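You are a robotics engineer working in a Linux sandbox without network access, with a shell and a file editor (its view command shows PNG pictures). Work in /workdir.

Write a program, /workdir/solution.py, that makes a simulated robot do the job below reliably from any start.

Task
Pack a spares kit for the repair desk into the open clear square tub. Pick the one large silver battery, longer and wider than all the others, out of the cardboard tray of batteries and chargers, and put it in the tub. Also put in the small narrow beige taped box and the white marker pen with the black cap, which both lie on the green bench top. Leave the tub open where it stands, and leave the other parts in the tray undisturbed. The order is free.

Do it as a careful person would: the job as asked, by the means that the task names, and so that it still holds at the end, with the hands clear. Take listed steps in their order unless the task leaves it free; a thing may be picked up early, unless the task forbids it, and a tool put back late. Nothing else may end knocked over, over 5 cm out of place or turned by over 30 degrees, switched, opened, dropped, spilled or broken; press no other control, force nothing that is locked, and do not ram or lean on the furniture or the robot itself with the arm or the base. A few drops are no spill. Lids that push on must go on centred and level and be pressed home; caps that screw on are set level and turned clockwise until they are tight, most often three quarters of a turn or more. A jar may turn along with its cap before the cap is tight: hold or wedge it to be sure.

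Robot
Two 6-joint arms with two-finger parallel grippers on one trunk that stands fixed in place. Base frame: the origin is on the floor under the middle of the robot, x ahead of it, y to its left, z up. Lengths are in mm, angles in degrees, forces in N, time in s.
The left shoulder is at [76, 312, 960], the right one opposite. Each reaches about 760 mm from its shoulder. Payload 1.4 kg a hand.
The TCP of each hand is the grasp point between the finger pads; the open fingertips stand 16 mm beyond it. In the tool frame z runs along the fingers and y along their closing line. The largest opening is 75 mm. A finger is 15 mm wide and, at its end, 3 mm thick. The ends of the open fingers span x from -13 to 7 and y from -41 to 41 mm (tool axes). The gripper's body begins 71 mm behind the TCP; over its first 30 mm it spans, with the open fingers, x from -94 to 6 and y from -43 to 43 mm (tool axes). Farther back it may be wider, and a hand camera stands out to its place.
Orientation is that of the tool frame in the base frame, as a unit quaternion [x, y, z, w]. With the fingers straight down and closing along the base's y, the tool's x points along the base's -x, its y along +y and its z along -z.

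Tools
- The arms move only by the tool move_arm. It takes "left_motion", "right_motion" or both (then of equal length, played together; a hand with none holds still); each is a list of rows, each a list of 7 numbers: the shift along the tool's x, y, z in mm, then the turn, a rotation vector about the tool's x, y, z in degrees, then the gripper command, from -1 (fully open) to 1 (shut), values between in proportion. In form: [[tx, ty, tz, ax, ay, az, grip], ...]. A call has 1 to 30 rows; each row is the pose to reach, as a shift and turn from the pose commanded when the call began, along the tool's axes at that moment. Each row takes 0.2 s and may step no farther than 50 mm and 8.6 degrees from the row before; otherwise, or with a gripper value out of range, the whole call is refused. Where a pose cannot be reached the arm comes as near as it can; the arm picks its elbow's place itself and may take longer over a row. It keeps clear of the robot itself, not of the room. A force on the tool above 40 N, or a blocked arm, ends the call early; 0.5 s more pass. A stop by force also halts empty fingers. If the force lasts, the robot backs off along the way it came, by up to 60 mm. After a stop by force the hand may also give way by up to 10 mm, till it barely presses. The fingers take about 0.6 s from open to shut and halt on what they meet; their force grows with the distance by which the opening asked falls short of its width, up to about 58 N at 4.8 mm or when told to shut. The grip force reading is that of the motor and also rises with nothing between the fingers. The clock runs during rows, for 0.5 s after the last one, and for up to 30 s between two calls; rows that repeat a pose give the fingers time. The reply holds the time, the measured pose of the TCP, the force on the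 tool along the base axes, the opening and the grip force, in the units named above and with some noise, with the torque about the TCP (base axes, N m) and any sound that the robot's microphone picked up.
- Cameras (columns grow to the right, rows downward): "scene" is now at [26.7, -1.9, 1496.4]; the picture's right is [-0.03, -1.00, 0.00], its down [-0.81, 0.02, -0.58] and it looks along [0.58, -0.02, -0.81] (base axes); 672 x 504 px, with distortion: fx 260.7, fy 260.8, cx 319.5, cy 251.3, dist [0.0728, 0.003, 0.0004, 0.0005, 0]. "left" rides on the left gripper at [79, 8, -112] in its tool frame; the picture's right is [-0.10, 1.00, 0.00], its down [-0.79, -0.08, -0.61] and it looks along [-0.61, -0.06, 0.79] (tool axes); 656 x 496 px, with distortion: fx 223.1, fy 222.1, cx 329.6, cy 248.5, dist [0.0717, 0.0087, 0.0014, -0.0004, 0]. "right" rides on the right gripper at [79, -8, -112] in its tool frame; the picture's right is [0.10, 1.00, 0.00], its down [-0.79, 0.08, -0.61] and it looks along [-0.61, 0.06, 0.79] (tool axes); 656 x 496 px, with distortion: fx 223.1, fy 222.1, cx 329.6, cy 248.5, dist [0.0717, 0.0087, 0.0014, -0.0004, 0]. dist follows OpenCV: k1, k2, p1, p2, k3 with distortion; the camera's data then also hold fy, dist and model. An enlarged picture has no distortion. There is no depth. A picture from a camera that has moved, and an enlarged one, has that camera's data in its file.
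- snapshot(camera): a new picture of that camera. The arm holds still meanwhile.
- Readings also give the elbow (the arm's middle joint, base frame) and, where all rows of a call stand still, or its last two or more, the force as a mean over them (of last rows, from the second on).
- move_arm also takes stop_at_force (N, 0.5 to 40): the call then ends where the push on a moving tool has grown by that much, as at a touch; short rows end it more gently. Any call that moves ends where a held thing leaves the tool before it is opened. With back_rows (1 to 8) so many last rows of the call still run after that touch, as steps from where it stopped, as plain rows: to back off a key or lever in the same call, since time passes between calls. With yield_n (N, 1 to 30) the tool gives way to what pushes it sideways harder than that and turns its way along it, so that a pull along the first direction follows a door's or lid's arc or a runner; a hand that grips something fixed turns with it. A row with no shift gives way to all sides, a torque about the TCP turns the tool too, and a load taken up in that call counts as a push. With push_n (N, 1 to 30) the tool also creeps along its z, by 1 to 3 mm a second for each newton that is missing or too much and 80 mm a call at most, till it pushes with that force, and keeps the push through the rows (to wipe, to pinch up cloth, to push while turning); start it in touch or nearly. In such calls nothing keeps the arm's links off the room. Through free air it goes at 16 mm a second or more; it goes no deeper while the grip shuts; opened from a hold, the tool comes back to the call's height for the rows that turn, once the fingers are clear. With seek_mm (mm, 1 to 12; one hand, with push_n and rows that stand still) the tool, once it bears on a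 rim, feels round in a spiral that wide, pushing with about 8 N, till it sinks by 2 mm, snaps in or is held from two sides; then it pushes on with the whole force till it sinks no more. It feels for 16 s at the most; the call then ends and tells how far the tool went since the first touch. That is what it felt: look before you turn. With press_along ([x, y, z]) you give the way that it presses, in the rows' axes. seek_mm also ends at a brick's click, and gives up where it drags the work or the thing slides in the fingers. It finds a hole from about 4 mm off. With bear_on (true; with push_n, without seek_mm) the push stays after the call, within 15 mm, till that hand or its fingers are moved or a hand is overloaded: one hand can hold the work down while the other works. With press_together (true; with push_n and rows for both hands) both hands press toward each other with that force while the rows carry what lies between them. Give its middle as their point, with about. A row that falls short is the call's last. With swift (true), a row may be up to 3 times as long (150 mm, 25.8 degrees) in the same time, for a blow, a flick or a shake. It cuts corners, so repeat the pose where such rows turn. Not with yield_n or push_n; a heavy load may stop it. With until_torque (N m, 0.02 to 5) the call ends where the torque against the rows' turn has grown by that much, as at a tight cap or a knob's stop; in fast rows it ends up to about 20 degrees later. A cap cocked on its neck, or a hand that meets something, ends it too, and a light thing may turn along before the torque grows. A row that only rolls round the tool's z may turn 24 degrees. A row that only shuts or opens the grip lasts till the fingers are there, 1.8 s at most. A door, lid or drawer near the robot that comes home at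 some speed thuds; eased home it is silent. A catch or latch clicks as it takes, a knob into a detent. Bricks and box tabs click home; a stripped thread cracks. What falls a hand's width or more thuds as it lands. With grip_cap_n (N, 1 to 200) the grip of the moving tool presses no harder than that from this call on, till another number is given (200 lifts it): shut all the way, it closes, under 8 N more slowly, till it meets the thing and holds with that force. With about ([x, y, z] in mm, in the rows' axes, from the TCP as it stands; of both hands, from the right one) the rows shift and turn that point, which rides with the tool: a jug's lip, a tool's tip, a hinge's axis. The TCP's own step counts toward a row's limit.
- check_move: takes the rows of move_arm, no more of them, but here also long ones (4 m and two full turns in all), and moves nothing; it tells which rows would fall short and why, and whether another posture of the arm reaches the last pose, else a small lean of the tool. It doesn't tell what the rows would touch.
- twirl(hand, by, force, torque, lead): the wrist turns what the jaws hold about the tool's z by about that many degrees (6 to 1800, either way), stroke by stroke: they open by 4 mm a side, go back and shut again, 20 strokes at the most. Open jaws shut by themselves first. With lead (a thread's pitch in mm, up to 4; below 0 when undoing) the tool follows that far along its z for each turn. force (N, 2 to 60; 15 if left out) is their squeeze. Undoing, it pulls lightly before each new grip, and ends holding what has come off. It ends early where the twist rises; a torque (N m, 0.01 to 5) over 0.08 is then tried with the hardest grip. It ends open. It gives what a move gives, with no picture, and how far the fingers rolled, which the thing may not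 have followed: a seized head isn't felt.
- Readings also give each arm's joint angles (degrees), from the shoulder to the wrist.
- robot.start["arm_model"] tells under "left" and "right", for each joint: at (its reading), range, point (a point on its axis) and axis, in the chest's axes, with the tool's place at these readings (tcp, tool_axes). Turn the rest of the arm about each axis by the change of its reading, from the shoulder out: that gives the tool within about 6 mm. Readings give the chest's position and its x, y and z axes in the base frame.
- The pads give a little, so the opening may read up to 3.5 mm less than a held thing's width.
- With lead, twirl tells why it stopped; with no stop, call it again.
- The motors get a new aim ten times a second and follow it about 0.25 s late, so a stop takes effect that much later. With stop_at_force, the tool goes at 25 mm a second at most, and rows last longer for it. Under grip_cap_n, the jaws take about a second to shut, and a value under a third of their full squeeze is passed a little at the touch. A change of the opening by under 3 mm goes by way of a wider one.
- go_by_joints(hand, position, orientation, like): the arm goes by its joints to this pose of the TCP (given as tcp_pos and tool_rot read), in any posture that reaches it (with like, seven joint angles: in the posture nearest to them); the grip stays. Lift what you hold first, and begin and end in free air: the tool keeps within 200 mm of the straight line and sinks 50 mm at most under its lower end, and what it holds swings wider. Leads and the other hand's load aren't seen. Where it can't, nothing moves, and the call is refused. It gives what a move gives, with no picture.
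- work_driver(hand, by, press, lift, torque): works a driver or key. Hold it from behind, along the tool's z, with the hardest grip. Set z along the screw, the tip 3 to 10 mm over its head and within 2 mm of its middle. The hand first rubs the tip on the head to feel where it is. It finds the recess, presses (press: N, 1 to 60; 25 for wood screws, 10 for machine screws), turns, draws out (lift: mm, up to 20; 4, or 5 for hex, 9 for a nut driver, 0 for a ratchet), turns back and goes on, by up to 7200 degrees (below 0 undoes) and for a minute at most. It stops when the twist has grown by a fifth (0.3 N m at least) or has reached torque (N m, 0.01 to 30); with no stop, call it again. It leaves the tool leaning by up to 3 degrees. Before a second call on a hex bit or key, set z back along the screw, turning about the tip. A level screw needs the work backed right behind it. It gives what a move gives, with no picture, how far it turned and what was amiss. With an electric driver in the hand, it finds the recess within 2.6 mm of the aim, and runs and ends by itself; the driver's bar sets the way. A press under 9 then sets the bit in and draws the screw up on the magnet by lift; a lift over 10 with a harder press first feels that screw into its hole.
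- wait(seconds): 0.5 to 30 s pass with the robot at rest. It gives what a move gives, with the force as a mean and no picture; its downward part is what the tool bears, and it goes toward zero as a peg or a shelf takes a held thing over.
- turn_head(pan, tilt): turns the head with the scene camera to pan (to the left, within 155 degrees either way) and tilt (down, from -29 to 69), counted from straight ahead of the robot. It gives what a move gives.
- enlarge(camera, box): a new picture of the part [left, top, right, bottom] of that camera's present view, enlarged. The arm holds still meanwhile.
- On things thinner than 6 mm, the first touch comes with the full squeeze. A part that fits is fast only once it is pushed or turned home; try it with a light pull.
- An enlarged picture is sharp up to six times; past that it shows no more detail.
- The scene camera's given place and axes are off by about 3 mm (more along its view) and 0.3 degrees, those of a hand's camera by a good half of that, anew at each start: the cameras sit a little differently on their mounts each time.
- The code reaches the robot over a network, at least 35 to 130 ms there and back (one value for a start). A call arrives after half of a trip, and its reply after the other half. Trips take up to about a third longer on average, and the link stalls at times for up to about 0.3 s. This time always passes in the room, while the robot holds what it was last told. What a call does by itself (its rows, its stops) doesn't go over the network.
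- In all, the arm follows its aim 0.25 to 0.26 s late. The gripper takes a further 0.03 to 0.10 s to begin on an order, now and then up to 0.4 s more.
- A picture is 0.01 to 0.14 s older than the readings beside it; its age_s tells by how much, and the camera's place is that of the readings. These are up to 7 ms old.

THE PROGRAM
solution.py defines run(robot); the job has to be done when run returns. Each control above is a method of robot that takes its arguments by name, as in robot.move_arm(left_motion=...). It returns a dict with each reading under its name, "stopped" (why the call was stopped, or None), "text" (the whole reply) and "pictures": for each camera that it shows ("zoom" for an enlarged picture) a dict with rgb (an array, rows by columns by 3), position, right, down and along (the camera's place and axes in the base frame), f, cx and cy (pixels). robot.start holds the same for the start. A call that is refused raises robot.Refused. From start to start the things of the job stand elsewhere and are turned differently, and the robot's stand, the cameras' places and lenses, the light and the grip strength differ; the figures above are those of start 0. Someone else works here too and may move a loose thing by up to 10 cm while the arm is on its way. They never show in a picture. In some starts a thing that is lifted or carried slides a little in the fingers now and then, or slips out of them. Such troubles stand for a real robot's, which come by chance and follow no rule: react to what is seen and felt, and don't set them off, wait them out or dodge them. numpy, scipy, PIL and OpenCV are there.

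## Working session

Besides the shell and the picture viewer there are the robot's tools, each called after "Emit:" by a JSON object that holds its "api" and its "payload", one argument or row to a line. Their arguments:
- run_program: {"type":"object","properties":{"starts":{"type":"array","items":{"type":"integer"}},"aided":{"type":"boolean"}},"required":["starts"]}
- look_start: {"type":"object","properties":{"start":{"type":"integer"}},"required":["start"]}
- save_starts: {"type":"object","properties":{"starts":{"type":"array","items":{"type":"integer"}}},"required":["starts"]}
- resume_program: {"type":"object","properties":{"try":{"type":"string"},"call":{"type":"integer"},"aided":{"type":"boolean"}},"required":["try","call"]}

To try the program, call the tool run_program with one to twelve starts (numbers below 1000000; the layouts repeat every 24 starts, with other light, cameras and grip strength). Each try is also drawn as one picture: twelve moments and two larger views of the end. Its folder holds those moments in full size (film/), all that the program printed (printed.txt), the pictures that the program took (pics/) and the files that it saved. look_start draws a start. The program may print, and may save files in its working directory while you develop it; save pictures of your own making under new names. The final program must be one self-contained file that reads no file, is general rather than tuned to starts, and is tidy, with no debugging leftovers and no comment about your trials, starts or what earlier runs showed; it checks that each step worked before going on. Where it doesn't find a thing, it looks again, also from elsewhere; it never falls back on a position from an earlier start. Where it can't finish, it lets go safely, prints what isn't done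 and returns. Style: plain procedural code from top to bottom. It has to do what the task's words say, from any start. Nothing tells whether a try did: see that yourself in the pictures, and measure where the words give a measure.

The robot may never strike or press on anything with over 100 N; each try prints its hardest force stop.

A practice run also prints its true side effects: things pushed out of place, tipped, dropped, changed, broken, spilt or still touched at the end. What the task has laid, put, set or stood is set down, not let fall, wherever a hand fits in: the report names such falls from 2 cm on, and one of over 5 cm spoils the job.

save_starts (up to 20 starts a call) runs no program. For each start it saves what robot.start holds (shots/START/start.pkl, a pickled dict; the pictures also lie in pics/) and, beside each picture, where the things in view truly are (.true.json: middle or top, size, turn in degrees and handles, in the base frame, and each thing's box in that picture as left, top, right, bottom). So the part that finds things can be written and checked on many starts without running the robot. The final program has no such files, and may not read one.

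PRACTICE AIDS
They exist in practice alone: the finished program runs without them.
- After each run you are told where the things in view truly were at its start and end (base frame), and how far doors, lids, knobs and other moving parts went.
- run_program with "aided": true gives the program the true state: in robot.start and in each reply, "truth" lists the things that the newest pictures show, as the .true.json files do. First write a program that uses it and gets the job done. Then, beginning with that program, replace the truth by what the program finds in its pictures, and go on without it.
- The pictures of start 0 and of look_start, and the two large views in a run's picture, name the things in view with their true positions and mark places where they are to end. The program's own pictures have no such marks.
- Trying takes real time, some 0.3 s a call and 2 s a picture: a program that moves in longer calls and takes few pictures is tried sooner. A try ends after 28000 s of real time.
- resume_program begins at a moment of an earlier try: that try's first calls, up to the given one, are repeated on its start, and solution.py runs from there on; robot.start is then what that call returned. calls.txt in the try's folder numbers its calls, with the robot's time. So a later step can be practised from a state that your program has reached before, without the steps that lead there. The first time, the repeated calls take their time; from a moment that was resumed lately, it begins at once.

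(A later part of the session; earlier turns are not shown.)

View /workdir/v/a.png

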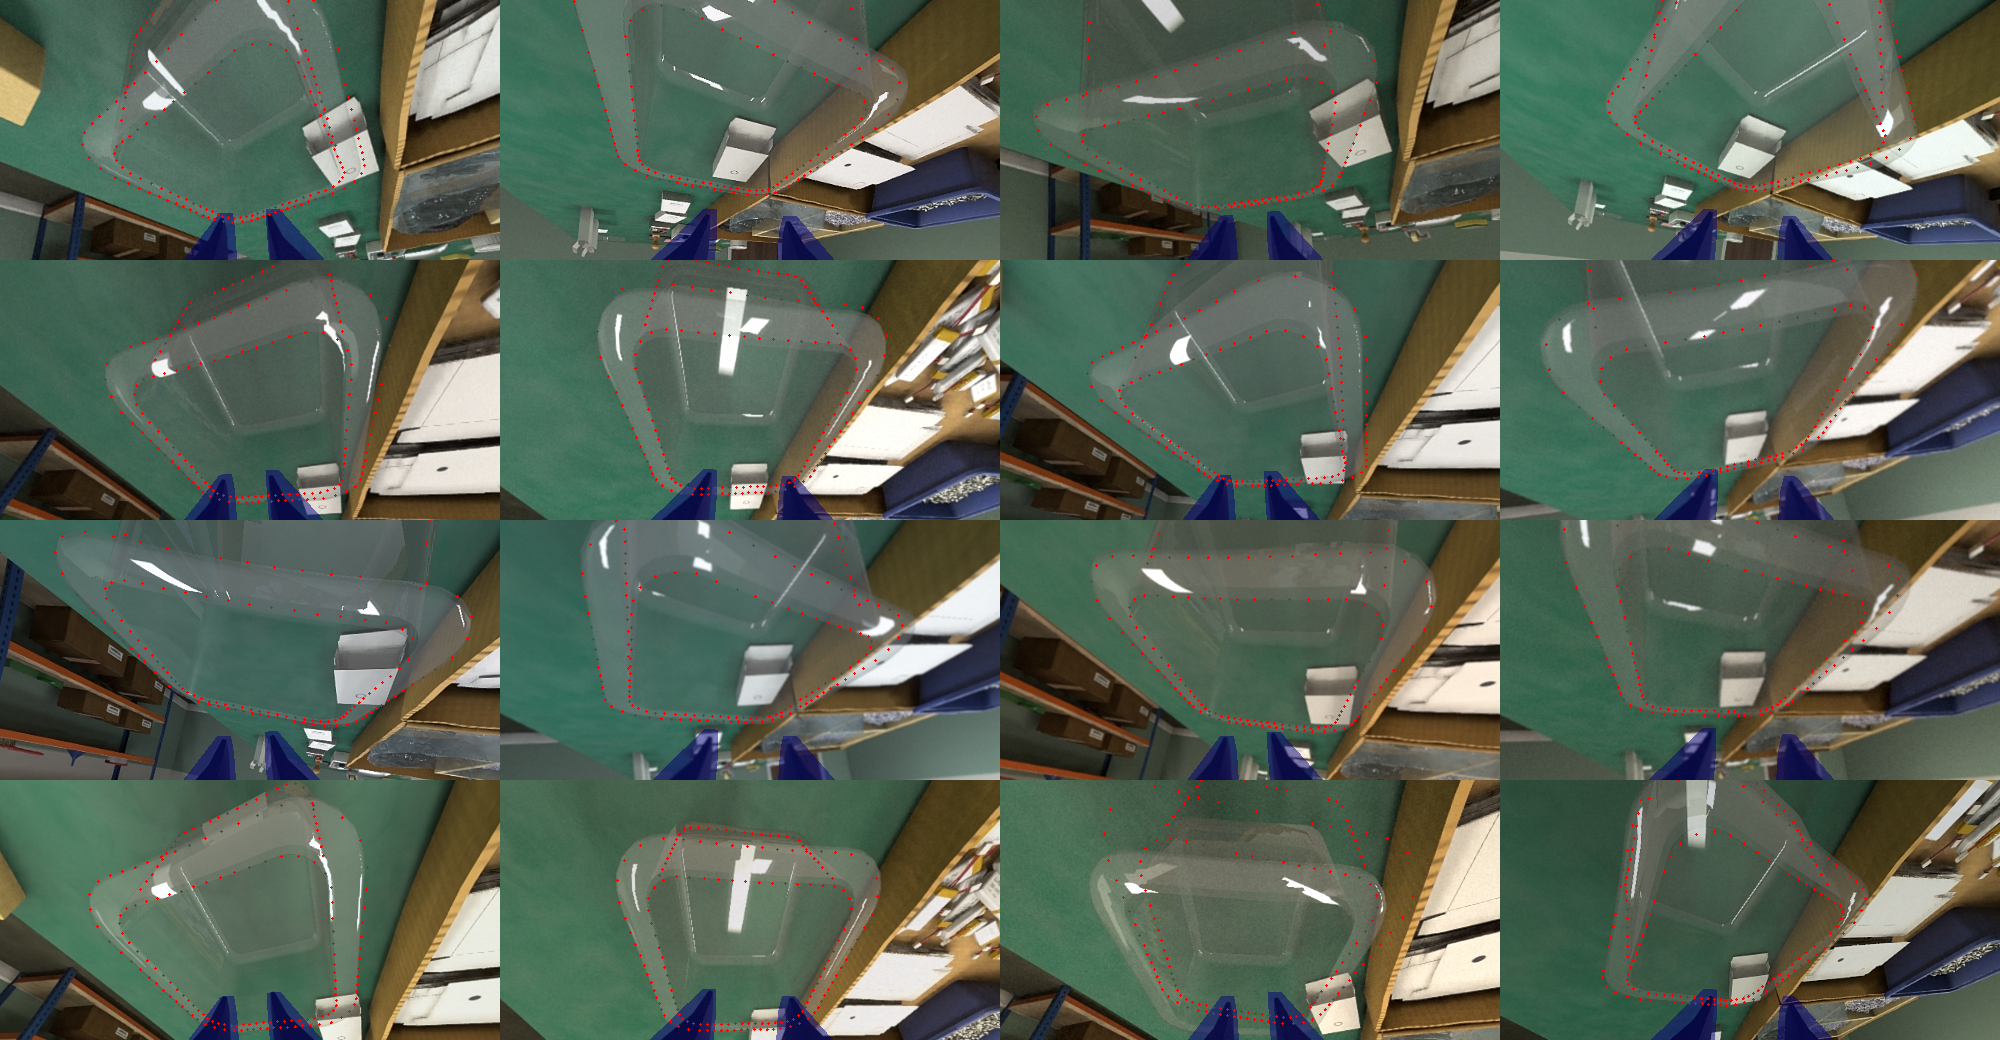

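```bash
cd /workdir && ls && cat src/a_head.py && cat src/b_see.py
```

```text
base.py
fits.pkl
mk.py
mont.py
p1.py
pics
runs
shots
solution.py
src
start0
summ.py
t1.py
t2.py
t3.py
t4.py
t5.py
t6.py
t7.py
t8.py
t9.py
v
"""Packs the large battery, the taped box and the marker pen into the clear tub.

Lengths are in mm and angles in degrees. A pose is (position, matrix whose columns are the axes).
The scene camera finds the things, the hand cameras correct the arms' errors close up, and a
search over grips and tilts finds a way of setting each thing down that the arm can reach.
"""
import cv2
import numpy as np
from scipy import ndimage
from scipy.optimize import least_squares
from scipy.spatial.transform import Rotation

BENCH_Z = 720.0
TRAY_FLOOR_Z = 724.0
TUB_FLOOR_Z = 726.0
UP = np.array([0.0, 0.0, 1.0])

# Half sizes. A thing's x axis is its long one: toward the battery's lead and the pen's cap.
HALF = {
    "battery": np.array([30.3, 14.5, 4.5]),
    "box": np.array([42.5, 25.0, 20.0]),
    "pen": np.array([67.5, 9.0, 9.0]),
    "tub": np.array([88.0, 81.0, 50.0]),
    "tray": np.array([238.0, 214.0, 35.0]),
    "bin": np.array([81.0, 101.0, 38.0]),
}
SIDE = {"left": 1, "right": -1}
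JOINT_LOW = np.array([-140.0, -80.0, 14.0, -84.0, 8.0, -113.0])
JOINT_HIGH = np.array([165.0, 112.0, 170.0, 85.0, 172.0, 113.0])
STRETCH_LIMIT = 511.0

# Mixes of log red, green and blue in which the edges of the things stand out.
WARM, RED, BLUE, DARK, YELLOW, COOL, PALE = range(7)
CHANNELS = np.array([[1, -1, 0], [1, 0, 0], [0, 0, 1], [0, -1, 0], [1, 0, -1], [-1, 0, 1]], np.float32)


# ---------------------------------------------------------------- geometry

def turn(vector):
    return Rotation.from_rotvec(vector, degrees=True).as_matrix()


def turn_vector(matrix):
    return Rotation.from_matrix(matrix).as_rotvec(degrees=True)


def euler(order, angles):
    return Rotation.from_euler(order, angles, degrees=True).as_matrix()


def unit(v):
    return v / (np.linalg.norm(v, axis=-1, keepdims=True) + 1e-9)


def heading(pose):
    return np.degrees(np.arctan2(pose[1][1, 0], pose[1][0, 0]))


def to_world(pose, points):
    """Points given in the frame of one pose, or of a whole batch of poses, in the base frame."""
    return points @ np.swapaxes(pose[1], -1, -2) + pose[0][..., None, :]


def to_local(pose, points):
    return (points - pose[0]) @ pose[1]


def chain(a, b):
    return a[0] + (a[1] @ b[0][..., None])[..., 0], a[1] @ b[1]


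def inverse(pose):
    back = np.swapaxes(pose[1], -1, -2)
    return -(back @ pose[0][..., None])[..., 0], back


def nudged(pose, change):
    """The pose shifted by change[:3] and turned about its own origin by change[3:]."""
    return pose[0] + change[..., :3], turn(change[..., 3:]) @ pose[1]


def polyline(corners, step):
    corners = np.array(corners, float)
    parts = [np.linspace(a, b, max(1, int(np.ceil(np.linalg.norm(b - a) / step))), endpoint=False)
             for a, b in zip(corners, corners[1:])]
    return np.vstack(parts + [corners[-1:]])


def box_corners(half):
    return np.array([[x, y, z] for x in (-1, 1) for y in (-1, 1) for z in (-1, 1)]) * half


def search(cost, start, spread, count, rounds):
    """Cross-entropy search. cost rates a batch of vectors; returns the least cost and its vector."""
    random = np.random.default_rng(0)
    mean = best = np.array(start, float)
    covariance = np.diag(np.square(spread, dtype=float))
    for _ in range(rounds):
        root = np.linalg.cholesky(covariance + 1e-9 * np.eye(len(mean)))
        tries = mean + random.standard_normal((count, len(mean))) @ root.T
        tries[0] = best
        costs = cost(tries)
        elite = tries[np.argsort(costs)[:count // 7]]
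        covariance = 0.3 * covariance + 0.7 * (elite - mean).T @ (elite - mean) / len(elite)
        mean, best = elite.mean(0), elite[0]
    return costs.min(), best


# ---------------------------------------------------------------- arm kinematics

def arm_base(hand):
    return np.array([60.0, 300.0 * SIDE[hand], 960.0])


def joints_for(hand, pose):
    """The six joint angles for tool poses, and the distance from the shoulder to the wrist."""
    x, z = pose[1][..., 0], pose[1][..., 2]
    wrist = pose[0] - 44.0 * x - 166.35 * z - arm_base(hand)
    swing = np.arctan2(wrist[..., 1], wrist[..., 0])
    out = np.stack([np.cos(swing), np.sin(swing), 0 * swing], -1)
    pitch = np.arctan2((z * out).sum(-1), z[..., 2]) % (2 * np.pi)
    ahead = np.hypot(wrist[..., 0], wrist[..., 1]) - 20.0 - 74.0 * np.sin(pitch)
    above = wrist[..., 2] - 74.0 * np.cos(pitch)
    stretch = np.hypot(ahead, above)
    bend = np.arccos(np.clip((stretch ** 2 - 264.0 ** 2 - 252.25 ** 2) / (2 * 264.0 * 252.25), -1, 1))
    shoulder = np.arctan2(ahead, above) - np.arctan2(252.25 * np.sin(bend), 264.0 + 252.25 * np.cos(bend))
    elbow = bend + np.radians(13.76)
    sideways = np.arcsin(np.clip((z * np.cross(UP, out)).sum(-1), -1, 1))
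    unrolled = out * np.cos(pitch)[..., None] - UP * np.sin(pitch)[..., None]
    roll = np.arctan2((np.cross(unrolled, x) * z).sum(-1), (unrolled * x).sum(-1))
    side = SIDE[hand]
    angles = [-side * swing, shoulder, elbow, pitch - shoulder - elbow, np.pi / 2 + side * sideways, -side * roll]
    return np.degrees(np.stack(angles, -1)), stretch


def pose_for(hand, joints):
    swing, shoulder, elbow, wrist, sideways, roll = np.radians(joints)
    side = SIDE[hand]
    out = np.array([np.cos(swing), -side * np.sin(swing), 0.0])
    pitch = shoulder + elbow + wrist
    slopes = np.array([shoulder, shoulder + elbow - np.radians(13.76), pitch, pitch + np.pi / 2])
    upper, fore, link, unrolled = np.outer(np.sin(slopes), out) + np.outer(np.cos(slopes), UP)
    z = link * np.sin(sideways) - side * np.cross(UP, out) * np.cos(sideways)
    x = turn(-side * np.degrees(roll) * z) @ unrolled
    position = arm_base(hand) + 20.0 * out + 264.0 * upper + 252.25 * fore + 74.0 * link + 44.0 * x + 166.35 * z
    return position, np.stack([x, np.cross(z, x), z], 1)


def overreach(hand, pose):
    """Zero for tool poses that the arm takes with some room to spare, else how far off they are."""
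    joints, stretch = joints_for(hand, pose)
    beyond = np.maximum(np.maximum(JOINT_LOW - joints, joints - JOINT_HIGH), 0).sum(-1)
    return np.maximum(stretch - STRETCH_LIMIT, 0) + beyond


# ---------------------------------------------------------------- seeing

def project(view, points):
    """Pixel places of points; those behind the camera land outside the picture."""
    local = (points - view["position"]) @ np.stack([view["right"], view["down"], view["along"]], 1)
    depth = np.maximum(local[..., 2], 1e-3)
    x, y = np.clip(local[..., 0] / depth, -4, 4), np.clip(local[..., 1] / depth, -4, 4)
    if view.get("dist") is not None:
        k1, k2, p1, p2, k3 = view["dist"]
        r2 = x * x + y * y
        gain = 1 + r2 * (k1 + r2 * (k2 + r2 * k3))
        x, y = (x * gain + 2 * p1 * x * y + p2 * (r2 + 2 * x * x),
                y * gain + 2 * p2 * x * y + p1 * (r2 + 2 * y * y))
    return np.stack([view["f"] * x + view["cx"], view.get("fy", view["f"]) * y + view["cy"]], -1)


def sample(image, pixels):
    return cv2.remap(image, pixels.astype(np.float32), None, cv2.INTER_LINEAR)


def in_picture(view, pixels):
    return np.all((pixels > 2) & (pixels < np.array(view["rgb"].shape[1::-1]) - 3), axis=-1)


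def gradient(level):
    return np.dstack(np.gradient(level)[::-1])


def edge_field(rgb, channel):
    """Gradient directions in one channel, of length near 1 on a clear edge and near 0 elsewhere."""
    logs = cv2.GaussianBlur(np.log(rgb.astype(np.float32) + 12), (0, 0), 1.0)
    if channel == PALE:
        # Clear plastic pales what lies behind it, but changes neither its hue nor, by much, its brightness.
        tint = logs - logs.mean(2, keepdims=True)
        strength = np.linalg.norm(tint, axis=2) + 0.12
        hue_step = np.linalg.norm(np.dstack([gradient(tint[..., k] / strength) for k in range(3)]), axis=2)
        foreign = np.maximum(hue_step / 0.10, np.linalg.norm(gradient(logs.max(2)), axis=2) / 0.11)
        weight = 1 / (1 + cv2.dilate(foreign, np.ones((5, 5))) ** 6)
        slope, faint = gradient(-np.log(strength)), 0.025
    else:
        slope, faint, weight = gradient(logs @ CHANNELS[channel]), 0.05, 1
    steep = cv2.dilate(np.linalg.norm(slope, axis=2), np.ones((3, 3)))
    return slope * (weight / np.hypot(steep, faint))[..., None]


def straight_edge(a, b, inward, channel, step):
    """Edge samples as rows of: point, tangent, direction in which the channel rises, channel."""
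    a, b = np.array(a, float), np.array(b, float)
    count = max(2, round(np.linalg.norm(b - a) / step))
    return [[*(a + (b - a) * (k + 0.5) / count), *unit(b - a), *inward, channel] for k in range(count)]


def rounded_ring(half_x, half_y, radius, z):
    """Points round a rounded rectangle and their outward normals."""
    points, normals = [], []
    for quarter in range(4):
        a, b = (half_x, half_y) if quarter % 2 == 0 else (half_y, half_x)
        side = [([a, y * (b - radius), z], [1, 0, 0]) for y in np.linspace(-0.92, 0.92, 11)]
        for angle in np.radians([9, 27, 45, 63, 81]):
            normal = np.array([np.cos(angle), np.sin(angle), 0])
            side.append(([a - radius, b - radius, z] + radius * normal, normal))
        points += [turn(90 * quarter * UP) @ point for point, _ in side]
        normals += [turn(90 * quarter * UP) @ normal for _, normal in side]
    return np.array(points), np.array(normals)


TUBP = [88, 81, 38, 49, 73, 66, 24, 50, 64, 57, 18, -45]
def tub_edges(eye):
    rows = []
    for ring, rise in ((rounded_ring(*TUBP[:4]), -1), (rounded_ring(*TUBP[4:8]), 1)):
        rows += [[*p, *np.cross(UP, n), *(rise * n), PALE] for p, n in zip(*ring)]
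    mouth = ring[0]
    foot, normals = rounded_ring(*TUBP[8:])
    facing = ((eye - foot) * (normals - 0.1 * UP)).sum(1) > 0
    rows += [[*p, *np.cross(UP, n), *-n, PALE] for p, n in zip(foot[facing], normals[facing])]
    for k in np.flatnonzero(facing != np.roll(facing, 1)):
        low, high = (foot[k] + foot[k - 1]) / 2, (mouth[k] + mouth[k - 1]) / 2
        rows += straight_edge(low, low + 0.8 * (high - low), -normals[k], PALE, 10)
    return rows


def box_edges(eye, up):
    rows = []
    faces = [sign * axis for axis in np.eye(3) for sign in (-1, 1)]
    for face in faces:
        for other in faces:
            if face @ other != 0 or (eye - face * HALF["box"]) @ face < 0:
                continue
            middle, along = (face + other) * (HALF["box"] - 0.4), np.cross(face, other) * HALF["box"]
            if face @ up > 0.7:
                rows += straight_edge(middle - along, middle + along, -other, RED, 6)
            if (eye - other * HALF["box"]) @ other < 0:
                rows += straight_edge(middle - along, middle + along, -other, WARM, 6)
    return rows


def pen_edges(eye):
    axis = np.array([1.0, 0.0, 0.0])
    front = 8.6 * unit(eye * [0, 1, 1])
    flank = np.cross(axis, front)
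    rows = []
    for side in (flank, -flank):
        rows += straight_edge(side - 57 * axis, side + 20 * axis, -side, RED, 5)
        rows += straight_edge(1.05 * side + 24 * axis, 1.05 * side + 62 * axis, -side, DARK, 5)
    for x, rise, channel in ((-58.5, 1, RED), (21.5, -1, RED), (67, -1, DARK), (-67.5, 1, DARK)):
        end_on = channel == DARK and (eye[0] - x) * x > 0
        crown = -front if end_on else front
        for angle in np.radians(np.linspace(-50, 50, 8 if channel == RED else 3)):
            point = x * axis + crown * np.cos(angle) + flank * np.sin(angle)
            rows.append([*point, *unit(np.cross(axis, point)), *(rise * axis), channel])
    return rows


def battery_edges(eye):
    z = 4.0 * np.sign(eye[2])
    rows = straight_edge([-30, -13, z], [-30, 13, z], [1, 0, 0], BLUE, 2.5)
    rows += straight_edge([22.5, -13, z], [22.5, 13, z], [1, 0, 0], YELLOW, 2)
    rows += straight_edge([30.3, -12, 0], [30.3, 12, 0], [-1, 0, 0], YELLOW, 6)
    for side in (-1, 1):
        rows += straight_edge([-28, 14.2 * side, z], [21, 14.2 * side, z], [0, -side, 0], BLUE, 3)
    return rows


def tray_edges():
    z = HALF["tray"][2]
    near_right, near_left, far_left, far_right = np.array(
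        [[-238, -213, z], [-216, 214, z], [229, 208, z], [222, -213, z]])
    return (straight_edge(near_right - 2 * z * UP, far_right - 2 * z * UP, [0, 1, 0], WARM, 10)
            + straight_edge(near_right, near_left, [1, 0, 0], RED, 10)
            + straight_edge(near_left, far_left, [0, -1, 0], RED, 20)
            + straight_edge(far_right, (far_left + far_right) / 2, [1, 0, 0], RED, 10))


BINP = [81, 101, 10, 38, 66, 80, 10, -38]
def bin_edges(eye):
    rows = []
    for point, normal in zip(*rounded_ring(*BINP[:4])):
        facing = unit(eye - point) @ normal > 0.3
        rows.append([*point, *np.cross(UP, normal), *-normal, BLUE if facing else COOL])
    for point, normal in zip(*rounded_ring(*BINP[4:])):
        if unit(eye - point) @ normal > 0.3:
            rows.append([*point, *np.cross(UP, normal), *-normal, COOL])
    return rows


def outline(name, eye, up):
    """Edge samples of a thing in its own frame, as seen from `eye`."""
    if name == "tray":
        rows = tray_edges()
    elif name == "box":
        rows = box_edges(eye, up)
    else:
        rows = {"tub": tub_edges, "bin": bin_edges, "pen": pen_edges, "battery": battery_edges}[name](eye)
    rows = np.array(rows)
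    return rows[:, :3], rows[:, 3:6], unit(rows[:, 6:9]), rows[:, 9].astype(int)


def edge_profiles(view, pixels, normals, channels, offsets):
    """How much the picture looks like the wanted edge at offsets along each sample's normal."""
    fields = view.setdefault("fields", {})
    profiles = np.zeros((len(pixels), len(offsets)))
    for channel in set(channels):
        if channel not in fields:
            fields[channel] = edge_field(view["rgb"], channel)
        used = channels == channel
        across = normals[used, None]
        for slide in (-2, 0, 2):
            places = pixels[used, None] + offsets[:, None] * across + slide * across[..., ::-1] * [1, -1]
            profiles[used] += (sample(fields[channel], places) * across).sum(2) / 3
    return profiles.clip(0, 1)


def fit_outline(view, name, pose, spread, reaches, hidden=None):
    """Moves a thing, from many starts within `spread`, until its outline lies on the picture's edges.

    Each pass looks `reach` pixels far. Returns a sighting: how well it matches (0 to 1), the pose,
    and the edge samples that were met.
    """
    random = np.random.default_rng(0)
    spread = np.array(spread, float) + 1e-3
    change = np.zeros(6)
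    for reach in reaches:
        now = nudged(pose, change)
        points, tangents, rises, channels = outline(name, to_local(now, view["position"]), now[1][2])
        pixels, along, toward = (project(view, to_world(now, points + d)) for d in (0, tangents, rises))
        normals = unit((along - pixels)[:, ::-1] * [1, -1])
        normals *= np.sign((normals * (toward - pixels)).sum(1))[:, None]
        shown = in_picture(view, pixels)
        if hidden is not None:
            shown &= sample(hidden, pixels[None])[0] == 0
        if shown.mean() < 0.3:
            return {"match": 0.0, "pose": pose}
        points, pixels, normals = points[shown], pixels[shown], normals[shown]
        offsets = np.arange(-reach, reach + 0.1, 0.5)
        profiles = edge_profiles(view, pixels, normals, channels[shown], offsets)
        peaks = (profiles > 0.2) & (profiles >= ndimage.maximum_filter1d(profiles, 7, axis=1))
        nearest = ndimage.distance_transform_edt(~peaks, (1e4, 1), False, True)[1]
        rows = np.arange(len(points))

        def shifts(changes):
            return ((project(view, to_world(nudged(pose, changes), points)) - pixels) * normals).sum(-1)

        def columns(shift):
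            return np.clip(np.round(2 * (shift + reach)), 0, len(offsets) - 1).astype(int)

        slopes = 10 * shifts(change + 0.1 * np.eye(6)).T
        products = (slopes[:, :, None] * slopes[:, None]).reshape(-1, 36)
        tries = change + spread * reach / reaches[0] * random.standard_normal((6 * reach, 6))
        tries[0] = change
        for width in np.geomspace(max(1.0, reach / 5), 1.0, 9):
            shift = shifts(tries)
            peak = nearest[rows, columns(shift)]
            gap = offsets[peak] - shift
            weights = peaks[rows, peak] * profiles[rows, peak] ** 2 / (width + gap ** 2 / width) ** 2
            normal = (weights @ products).reshape(-1, 6, 6) + np.diag(3 / spread ** 2)
            tries += np.linalg.solve(normal, ((weights * gap) @ slopes - 3 * tries / spread ** 2)[..., None])[..., 0]
        values = profiles[rows, columns(shifts(tries))]
        best = np.argmax(values.mean(1) - 0.002 * np.square(tries / spread).sum(1))
        change = tries[best]
    now, met = nudged(pose, change), values[best] > 0.2
    return {"match": values[best].mean(), "pose": now, "view": view, "points": points[met],
            "pixels": project(view, to_world(now, points[met])), "normals": normals[met]}


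def candidates(view, name, lying, height, area, count):
    """The best places for a thing's top outline in a view from above of area (x0, x1, y0, y1)."""
    scale = {"battery": 1.5, "tray": 3.0}.get(name, 2.0)
    points, _, rises, channels = outline(name, 1e4 * lying[2], lying[2])
    points, rises = points @ lying.T, rises @ lying.T
    top = points[:, 2] > points[:, 2].max() - 10
    xs, ys = np.arange(area[0], area[1], scale), np.arange(area[2], area[3], scale)
    grid = np.stack(np.meshgrid(xs, ys, [height + np.median(points[top, 2])]), -1)[:, :, 0]
    pixels = project(view, grid)
    plan_view = sample(view["rgb"], pixels)
    valid = cv2.erode(in_picture(view, pixels).astype(np.float32), np.ones((7, 7)))[..., None]
    fields = {channel: cv2.GaussianBlur(valid * edge_field(plan_view, channel), (0, 0), 0.8)
              for channel in set(channels[top])}
    if name in ("tray", "bin"):
        yaws = np.arange(-12, 12.1, 1.0)
    else:
        yaws = np.arange(0, 360, 5.0) if name in ("battery", "pen") else np.arange(0, 180, 3.0)
    best, best_yaw = np.full(grid.shape[:2], -1.0), np.zeros(grid.shape[:2])
    reach = int(np.linalg.norm(HALF[name]) / scale) + 2
    for yaw in yaws:
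        cells = np.round(points @ turn(yaw * UP).T / scale).astype(int) + reach
        normals = rises @ turn(yaw * UP).T
        score = 0
        for channel, field in fields.items():
            used = top & (channels == channel)
            for axis in (0, 1):
                kernel = np.zeros((2 * reach + 1, 2 * reach + 1), np.float32)
                np.add.at(kernel, (cells[used, 1], cells[used, 0]), normals[used, axis] / top.sum())
                score = score + cv2.filter2D(field[..., axis], -1, kernel, borderType=cv2.BORDER_CONSTANT)
        best_yaw[score > best] = yaw
        best = np.maximum(best, score)
    found = []
    for _ in range(count):
        row, column = np.unravel_index(best.argmax(), best.shape)
        found.append((np.array([xs[column], ys[row], height]), turn(best_yaw[row, column] * UP) @ lying))
        cv2.circle(best, (int(column), int(row)), int(12 / scale), -1.0, -1)
    return found


def corrected_view(view, tool, error):
    """A hand camera's view, moved from where the arm reads it to be by the hand's error."""
    spin = turn(error[3:])
    axes = {axis: spin @ view[axis] for axis in ("right", "down", "along")}
    return {**view, **axes, "position": tool[0] + error[:3] + spin @ (view["position"] - tool[0])}


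def finger_corners(opening, side):
    """The outer edge of one finger, from its straight side round the tip to its slanting side."""
    edge = np.array([[6, 25, -70], [6, 25, -53], [6, 3, 16], [-7, 3, 16], [-93, 25, -54], [-93, 25, -70]], float)
    return (edge + [0, opening / 2, 0]) * [1, side, 1]


def covered_by_hand(view, tool, opening, held_corners=None):
    """Marks the pixels of a hand's picture that show the gripper or what it holds."""
    parts = [box_corners(np.array([51, 46, 11])) + [-44, 0, -78], box_corners(np.array([30, 30, 45])) + [-44, 0, -130]]
    for side in (-1, 1):
        outer = finger_corners(opening, side)
        parts.append(np.vstack([outer, outer * [1, 0, 1] + [0, side * opening / 2, 0]]))
    if held_corners is not None:
        parts.append(held_corners)
    mask = np.zeros(view["rgb"].shape[:2], np.uint8)
    for part in parts:
        cv2.fillConvexPoly(mask, cv2.convexHull(project(view, to_world(tool, part)).astype(np.int32)), 255)
    return cv2.dilate(mask, np.ones((9, 9)))


def misfit(sighting, view, pose):
    """How far a pose's edges lie from the sighted ones, in units of their uncertainty."""
    offsets = ((project(view, to_world(pose, sighting["points"])) - sighting["pixels"]) * sighting["normals"]).sum(1)
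    pixels_per_mm = view["f"] / np.linalg.norm(sighting["pose"][0] - view["position"])
    return offsets / (np.hypot(0.3, 0.4 * pixels_per_mm) * np.sqrt(len(offsets) / 12))
```

```bash
cd /workdir && cat base.py && cat p1.py && cat solution.py | tail -90
```

```text
import numpy as np, cv2, pickle
from scipy.spatial.transform import Rotation as Rot

def down_rot(yaw):
    return Rot.from_euler('z', yaw, degrees=True) * Rot.from_quat([0, 1, 0, 0])

S = {}
def note(r):
    S['r'] = r
    return r
def pose(hand):
    r = S['r']
    return np.array(r[hand + '_tcp_pos'], float), Rot.from_quat(r[hand + '_tool_rot'])
def rows_to(hand, p, R, grip, step=40, turn=8, n=None):
    p0, R0 = pose(hand)
    d = R0.inv().apply(np.array(p, float) - p0)
    w = (R0.inv() * R).as_rotvec(degrees=True)
    if n is None:
        n = max(1, int(np.ceil(max(np.linalg.norm(d) / step, np.linalg.norm(w) / turn))))
    return [[*map(float, d * k / n), *map(float, w * k / n), float(grip)] for k in range(1, n + 1)]
def go(robot, hand, p, R, grip, step=40, turn=8, hold=0, **kw):
    rows = rows_to(hand, p, R, grip, step, turn)
    rows += [rows[-1]] * hold
    r = note(robot.move_arm(**{hand + '_motion': rows}, **kw))
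    q, Q = pose(hand)
    print('go', hand, np.round(p, 1), '->', q, 'rot err', np.round((Q * R.inv()).as_rotvec(degrees=True), 1), 'F', r[hand + '_force'], 'w', r[hand + '_gripper_width'], r['stopped'], list(r['pictures']), r['time_s'])
    return r
def project(cam, P):
    P = np.atleast_2d(P) - cam['position']
    z = P @ cam['along']; x = P @ cam['right'] / z; y = P @ cam['down'] / z
    if cam.get('dist') is not None:
        k1, k2, p1, p2, k3 = cam['dist']
        r2 = x * x + y * y; g = 1 + k1 * r2 + k2 * r2 ** 2 + k3 * r2 ** 3
        x, y = x * g + 2 * p1 * x * y + p2 * (r2 + 2 * x * x), y * g + p1 * (r2 + 2 * y * y) + 2 * p2 * x * y
    return np.c_[cam['f'] * x + cam['cx'], cam.get('fy', cam['f']) * y + cam['cy']]

def joints(hand, p, M):
    """p (...,3), M (...,3,3) columns are tool axes. returns q(6), stretch"""
    side = 1 if hand == 'left' else -1
    x, z = M[..., 0], M[..., 2]
    W = p - 44 * x - 166.35 * z - np.array([60, 300 * side, 960.])
    a = np.arctan2(W[..., 1], W[..., 0])
    e = np.stack([np.cos(a), np.sin(a), 0 * a], -1); n = np.stack([-np.sin(a), np.cos(a), 0 * a], -1)
    pitch = np.arctan2((z * e).sum(-1), z[..., 2]) % (2 * np.pi)
    r = np.hypot(W[..., 0], W[..., 1]) - 20 - 74 * np.sin(pitch); h = W[..., 2] - 74 * np.cos(pitch)
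    D = np.hypot(r, h)
    bend = np.arccos(np.clip((D * D - 264 ** 2 - 252.25 ** 2) / (2 * 264 * 252.25), -1, 1))
    q2 = np.arctan2(r, h) - np.arctan2(252.25 * np.sin(bend), 264 + 252.25 * np.cos(bend))
    q3 = bend + np.radians(13.76)
    q5 = np.arcsin((z * n).sum(-1))
    x0 = e * np.cos(pitch)[..., None] - np.array([0, 0, 1.]) * np.sin(pitch)[..., None]
    q6 = np.arctan2((np.cross(x0, x) * z).sum(-1), (x0 * x).sum(-1))
    return np.degrees(np.stack([-side * a, q2, q3, pitch - q2 - q3, np.pi / 2 + side * q5, -side * q6], -1)), D
def zoom_at(robot, cam, c, half):
    pts = np.array([[c[0]+a*half, c[1]+b*half, c[2]] for a in (-1,1) for b in (-1,1)])
    uv = project(cam, pts)
    box = [int(uv[:,0].min()), int(uv[:,1].min()), int(uv[:,0].max())+1, int(uv[:,1].max())+1]
    return robot.enlarge(camera='scene', box=box)['pictures']['zoom']

def tool_pose(hand, q):
    side = 1 if hand == 'left' else -1
    q1, q2, q3, q4, q5, q6 = np.radians(q)
    a = -side * q1
    e, n, up = np.array([np.cos(a), np.sin(a), 0]), np.array([-np.sin(a), np.cos(a), 0]), np.array([0, 0, 1.])
    way = lambda t: e * np.sin(t) + up * np.cos(t)
    pitch = q2 + q3 + q4
    W = np.array([60, 300 * side, 960.]) + 20 * e + 264 * way(q2) + 252.25 * way(q2 + q3 - np.radians(13.76)) + 74 * way(pitch)
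    b = side * (q5 - np.pi / 2)
    z = way(pitch) * np.cos(b) + n * np.sin(b)
    x = Rot.from_rotvec(-side * q6 * z).apply(way(pitch + np.pi / 2))
    return W + 44 * x + 166.35 * z, Rot.from_matrix(np.c_[x, np.cross(z, x), z])
CMD = {}
def sync(robot, hand, p, R):
    note(robot.go_by_joints(hand=hand, position=[float(v) for v in p], orientation=[float(v) for v in R.as_quat()]))
    CMD[hand] = (np.array(p, float), R)
def mv(robot, hand, p, R, grip, step=30, turn=7, jo=False, hold=0, quiet=False, **kw):
    p0, R0 = CMD[hand]; p = np.array(p, float)
    w = (R0.inv() * R).as_rotvec(degrees=True)
    n = max(1, int(np.ceil(max(np.linalg.norm(p - p0) / step, np.linalg.norm(w) / turn))))
    if jo:
        n = min(30, int(n * 1.3) + 1)
        qa, qb = joints(hand, p0, R0.as_matrix())[0], joints(hand, p, R.as_matrix())[0]
        path = [tool_pose(hand, qa + (qb - qa) * k / n) for k in range(1, n + 1)]
    else:
        path = [(p0 + (p - p0) * k / n, R0 * Rot.from_rotvec(w * k / n, degrees=True)) for k in range(1, n + 1)]
    rows = [[*map(float, R0.inv().apply(a - p0)), *map(float, (R0.inv() * A).as_rotvec(degrees=True)), float(grip)] for a, A in path]
    rows += [rows[-1]] * hold
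    r = note(robot.move_arm(**{hand + '_motion': rows}, **kw))
    CMD[hand] = path[-1]
    q, Q = pose(hand)
    if not quiet: print(hand[0], np.round(p, 1), 'err', np.round(q - p, 1), np.round((Q * R.inv()).as_rotvec(degrees=True), 1), 'dq', np.round(np.delete(r[hand+'_joint angles'],2)-joints(hand,p,R.as_matrix())[0],1), 'F', r[hand + '_force'], r['stopped'] or '', 'REACH' if 'reach' in r['text'] else '')
    return r
def lean(hand, p, yaw, tilt):
    a = np.arctan2(p[1] - (300 if hand == 'left' else -300), p[0] - 60)
    return Rot.from_rotvec(np.array([np.sin(a), -np.cos(a), 0]) * tilt, degrees=True) * down_rot(yaw)
def auto(hand, p, yaw):
    for t in range(0, 80):
        q, D = joints(hand, np.array(p, float), lean(hand, p, yaw, t).as_matrix())
        if D < 508 and q[3] < 84: break
    return lean(hand, p, yaw, t)
np.set_printoptions(precision=1,suppress=True,linewidth=200)
from base import *
import json,time,sys
def truth(s):
    th={}
    for c in ['scene','left','right']:
        for t in json.load(open(f'shots/{s}/pics/000_{c}.true.json'))['things']: th[t['name']]=t
    return th
def line(pts,step=7):
    pts=np.array(pts,float)
    return np.vstack([np.linspace(a,b,max(1,int(np.ceil(np.linalg.norm(b-a)/step))),endpoint=False) for a,b in zip(pts,pts[1:])]+[pts[-1:]])
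def hand_points(hand,w):
    h=w/2; out=[]
    for s in (-1,1):
        out.append(line([[6,h+25,-70],[6,h+25,-53],[6,h+3,16],[-7,h+3,16],[-93,h+25,-54],[-93,h+25,-70]])*[1,s,1])
        out.append(line([[6,h+25,-53],[-93,h+25,-54]],12)*[1,s,1])
        out.append(line([[6,0,-71],[6,43,-71],[-94,43,-71],[-94,0,-71]],12)*[1,s,1])
        out.append(line([[6,0,-86],[6,43,-86]],12)*[1,s,1])
    c=8 if hand=='left' else -8
    out.append(line([[-15,0,-90],[-15,0,-118],[74,c,-117]],10))
    out.append([[x,c+s*12,z] for s in (-1,1) for x,z in((73,-119),(90,-104),(105,-121),(88,-136))])
    return np.vstack(out)
def rr(x,y,a,b,r):
    qx,qy=np.abs(x)-a+r,np.abs(y)-b+r
    return np.hypot(np.maximum(qx,0),np.maximum(qy,0))+np.minimum(np.maximum(qx,qy),0)-r
def tub_sd(P,tub):
    c,s=np.cos(np.radians(tub[2])),np.sin(np.radians(tub[2]))
    dx,dy=P[...,0]-tub[0],P[...,1]-tub[1]; z=P[...,2]-820
    d=rr(c*dx+s*dy,c*dy-s*dx,73,66,25)
    u=np.maximum(-(d-0.1*np.minimum(z,0)),d-15)
    return np.hypot(np.maximum(u,0),np.maximum(z,0))+np.minimum(np.maximum(u,z),0)
def cem(f,x0,sig,n=250,it=30,seed=0):
    rng=np.random.default_rng(seed); m=np.array(x0,float); C=np.diag(np.array(sig,float)**2); best=(1e9,m)
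    for i in range(it):
        X=m+rng.standard_normal((n,len(m)))@np.linalg.cholesky(C+1e-6*np.eye(len(m))).T; X[0]=best[1]
        c=f(X); o=np.argsort(c); best=(c[o[0]],X[o[0]]); E=X[o[:n//7]]
        C=0.3*C+0.7*(E-m).T@(E-m)/len(E); m=E.mean(0)
    return best
if __name__=='__main__':
  for s in (0,4,9,12,15,10,1,14,8,3,2,16,17):
    T=truth(s); t=T['clear kit tub']; tub=(*t['centre'][:2],t['yaw'])
    print(s,tub)
    for hand,w in (('left',37),('right',26),('right',58)):
      H=hand_points(hand,w); az=np.degrees(np.arctan2(tub[1]-(300 if hand=='left' else -300),tub[0]-60))
      for m in (5,):
        def f(X,v=False):
            M=(Rot.from_euler('ZYX',X[:,3:6]*[1,-1,1],degrees=True)*down_rot(0)).as_matrix(); p=X[:,:3]
            q,D=joints(hand,p,M); P=H@M.transpose(0,2,1)+p[:,None]
            cl=tub_sd(P,tub).min(1)
            ins=np.hypot(p[:,0]-tub[0],p[:,1]-tub[1])
            if v: print('   ',hand,w,m,'z',p[0,2].round(),'rel',p[0,:2]-tub[:2],'ypr',X[0,3:],'q',q[0].round(),cl.round(1))
            return np.maximum(p[:,2],740)+5*np.maximum(m-cl,0)+5*np.maximum(D-510,0)+5*np.maximum(np.abs(q[:,5])-112,0)+5*np.maximum(ins-50,0)+0.02*np.abs(X[:,4:]).sum(1)
        b=min((cem(f,[tub[0],tub[1],790,az+d,35,0],[15,15,15,25,10,8],it=25,n=150) for d in(-30,30)),key=lambda b:b[0]); f(b[1][None],True)
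    e = np.stack([np.cos(a), np.sin(a), 0 * a], -1); n = np.stack([-np.sin(a), np.cos(a), 0 * a], -1)
    pitch = np.arctan2((z * e).sum(-1), z[..., 2]) % (2 * np.pi)
    r = np.hypot(W[..., 0], W[..., 1]) - 20 - 74 * np.sin(pitch); h = W[..., 2] - 74 * np.cos(pitch)
    D = np.hypot(r, h)
    bend = np.arccos(np.clip((D * D - 264 ** 2 - 252.25 ** 2) / (2 * 264 * 252.25), -1, 1))
    q2 = np.arctan2(r, h) - np.arctan2(252.25 * np.sin(bend), 264 + 252.25 * np.cos(bend))
    q3 = bend + np.radians(13.76)
    q5 = np.arcsin((z * n).sum(-1))
    x0 = e * np.cos(pitch)[..., None] - np.array([0, 0, 1.]) * np.sin(pitch)[..., None]
    q6 = np.arctan2((np.cross(x0, x) * z).sum(-1), (x0 * x).sum(-1))
    return np.degrees(np.stack([-side * a, q2, q3, pitch - q2 - q3, np.pi / 2 + side * q5, -side * q6], -1)), D
def zoom_at(robot, cam, c, half):
    pts = np.array([[c[0]+a*half, c[1]+b*half, c[2]] for a in (-1,1) for b in (-1,1)])
    uv = project(cam, pts)
    box = [int(uv[:,0].min()), int(uv[:,1].min()), int(uv[:,0].max())+1, int(uv[:,1].max())+1]
    return robot.enlarge(camera='scene', box=box)['pictures']['zoom']

def tool_pose(hand, q):
    side = 1 if hand == 'left' else -1
    q1, q2, q3, q4, q5, q6 = np.radians(q)
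    a = -side * q1
    e, n, up = np.array([np.cos(a), np.sin(a), 0]), np.array([-np.sin(a), np.cos(a), 0]), np.array([0, 0, 1.])
    way = lambda t: e * np.sin(t) + up * np.cos(t)
    pitch = q2 + q3 + q4
    W = np.array([60, 300 * side, 960.]) + 20 * e + 264 * way(q2) + 252.25 * way(q2 + q3 - np.radians(13.76)) + 74 * way(pitch)
    b = side * (q5 - np.pi / 2)
    z = way(pitch) * np.cos(b) + n * np.sin(b)
    x = Rot.from_rotvec(-side * q6 * z).apply(way(pitch + np.pi / 2))
    return W + 44 * x + 166.35 * z, Rot.from_matrix(np.c_[x, np.cross(z, x), z])
CMD = {}
def sync(robot, hand, p, R):
    note(robot.go_by_joints(hand=hand, position=[float(v) for v in p], orientation=[float(v) for v in R.as_quat()]))
    CMD[hand] = (np.array(p, float), R)
def mv(robot, hand, p, R, grip, step=30, turn=7, jo=False, hold=0, quiet=False, **kw):
    p0, R0 = CMD[hand]; p = np.array(p, float)
    w = (R0.inv() * R).as_rotvec(degrees=True)
    n = max(1, int(np.ceil(max(np.linalg.norm(p - p0) / step, np.linalg.norm(w) / turn))))
    if jo:
        n = min(30, int(n * 1.3) + 1)
        qa, qb = joints(hand, p0, R0.as_matrix())[0], joints(hand, p, R.as_matrix())[0]
        path = [tool_pose(hand, qa + (qb - qa) * k / n) for k in range(1, n + 1)]
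    else:
        path = [(p0 + (p - p0) * k / n, R0 * Rot.from_rotvec(w * k / n, degrees=True)) for k in range(1, n + 1)]
    rows = [[*map(float, R0.inv().apply(a - p0)), *map(float, (R0.inv() * A).as_rotvec(degrees=True)), float(grip)] for a, A in path]
    rows += [rows[-1]] * hold
    r = note(robot.move_arm(**{hand + '_motion': rows}, **kw))
    CMD[hand] = path[-1]
    q, Q = pose(hand)
    if not quiet: print(hand[0], np.round(p, 1), 'err', np.round(q - p, 1), np.round((Q * R.inv()).as_rotvec(degrees=True), 1), 'dq', np.round(np.delete(r[hand+'_joint angles'],2)-joints(hand,p,R.as_matrix())[0],1), 'F', r[hand + '_force'], r['stopped'] or '', 'REACH' if 'reach' in r['text'] else '')
    return r
def lean(hand, p, yaw, tilt):
    a = np.arctan2(p[1] - (300 if hand == 'left' else -300), p[0] - 60)
    return Rot.from_rotvec(np.array([np.sin(a), -np.cos(a), 0]) * tilt, degrees=True) * down_rot(yaw)
def auto(hand, p, yaw):
    for t in range(0, 80):
        q, D = joints(hand, np.array(p, float), lean(hand, p, yaw, t).as_matrix())
        if D < 508 and q[3] < 84: break
    return lean(hand, p, yaw, t)
np.set_printoptions(precision=1,suppress=True,linewidth=200)
def run(robot):
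    note(robot.start)
    out={'zoom':[], 'hand':[]}
    sync(robot,'right',[230,-500,1000],down_rot(-40))
    sync(robot,'left',[210,550,1000],down_rot(40))
    r=note(robot.turn_head(pan=8,tilt=57))
    r=robot.snapshot(camera='scene')
    cam=r['pictures']['scene']; out['scene']=cam
    T={t['name']:t for t in r['truth']}; out['truth']=T
    for c,h in (([550,370,730],290),([560,-90,730],300),(T['large battery']['centre'],130)):
        out['zoom'].append(zoom_at(robot,cam,c,h))
    def snap(hand,tag):
        r=robot.snapshot(camera=hand)
        out['hand'].append(dict(tag=tag,hand=hand,cam=r['pictures'][hand],truth=r['truth'],p=pose(hand)[0],q=pose(hand)[1].as_quat(),w=S['r'][hand+'_gripper_width']))
    b=np.array(T['large battery']['centre'])+[0,17,0]
    for h,yaw in ((140,88),(55,88)):
        p=b+[0,0,h]
        mv(robot,'left',p,auto('left',p,yaw),-0.3,jo=True,quiet=True); snap('left','large battery')
    p=b+[0,0,170]; mv(robot,'left',p,auto('left',p,88),-0.3,jo=True,quiet=True)
    p=np.array(T['clear kit tub']['centre'])+[-20,10,100]
    mv(robot,'left',p,auto('left',p,-7),0.25,jo=True,quiet=True); snap('left','clear kit tub')
    mv(robot,'left',[210,550,1000],down_rot(40),-1,jo=True,quiet=True)
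    for n in ('narrow taped box','marker pen'):
        b=np.array(T[n]['centre']); az=np.degrees(np.arctan2(b[1]+300,b[0]-60)); yaw=(T[n]['yaw']-az+90)%180-90+az
        for h in (140,80):
            p=b+[0,0,h]; mv(robot,'right',p,auto('right',p,yaw),-1,jo=True,quiet=True); snap('right',n)
        p=b+[0,0,160]; mv(robot,'right',p,auto('right',p,yaw),-1,jo=True,quiet=True)
    p=np.array(T['clear kit tub']['centre'])+[-20,-10,110]
    mv(robot,'right',p,auto('right',p,7),-0.3,jo=True,quiet=True); snap('right','clear kit tub')
    mv(robot,'right',[230,-500,1000],down_rot(-40),-1,jo=True,quiet=True)
    pickle.dump(out,open('data.pkl','wb'))
```

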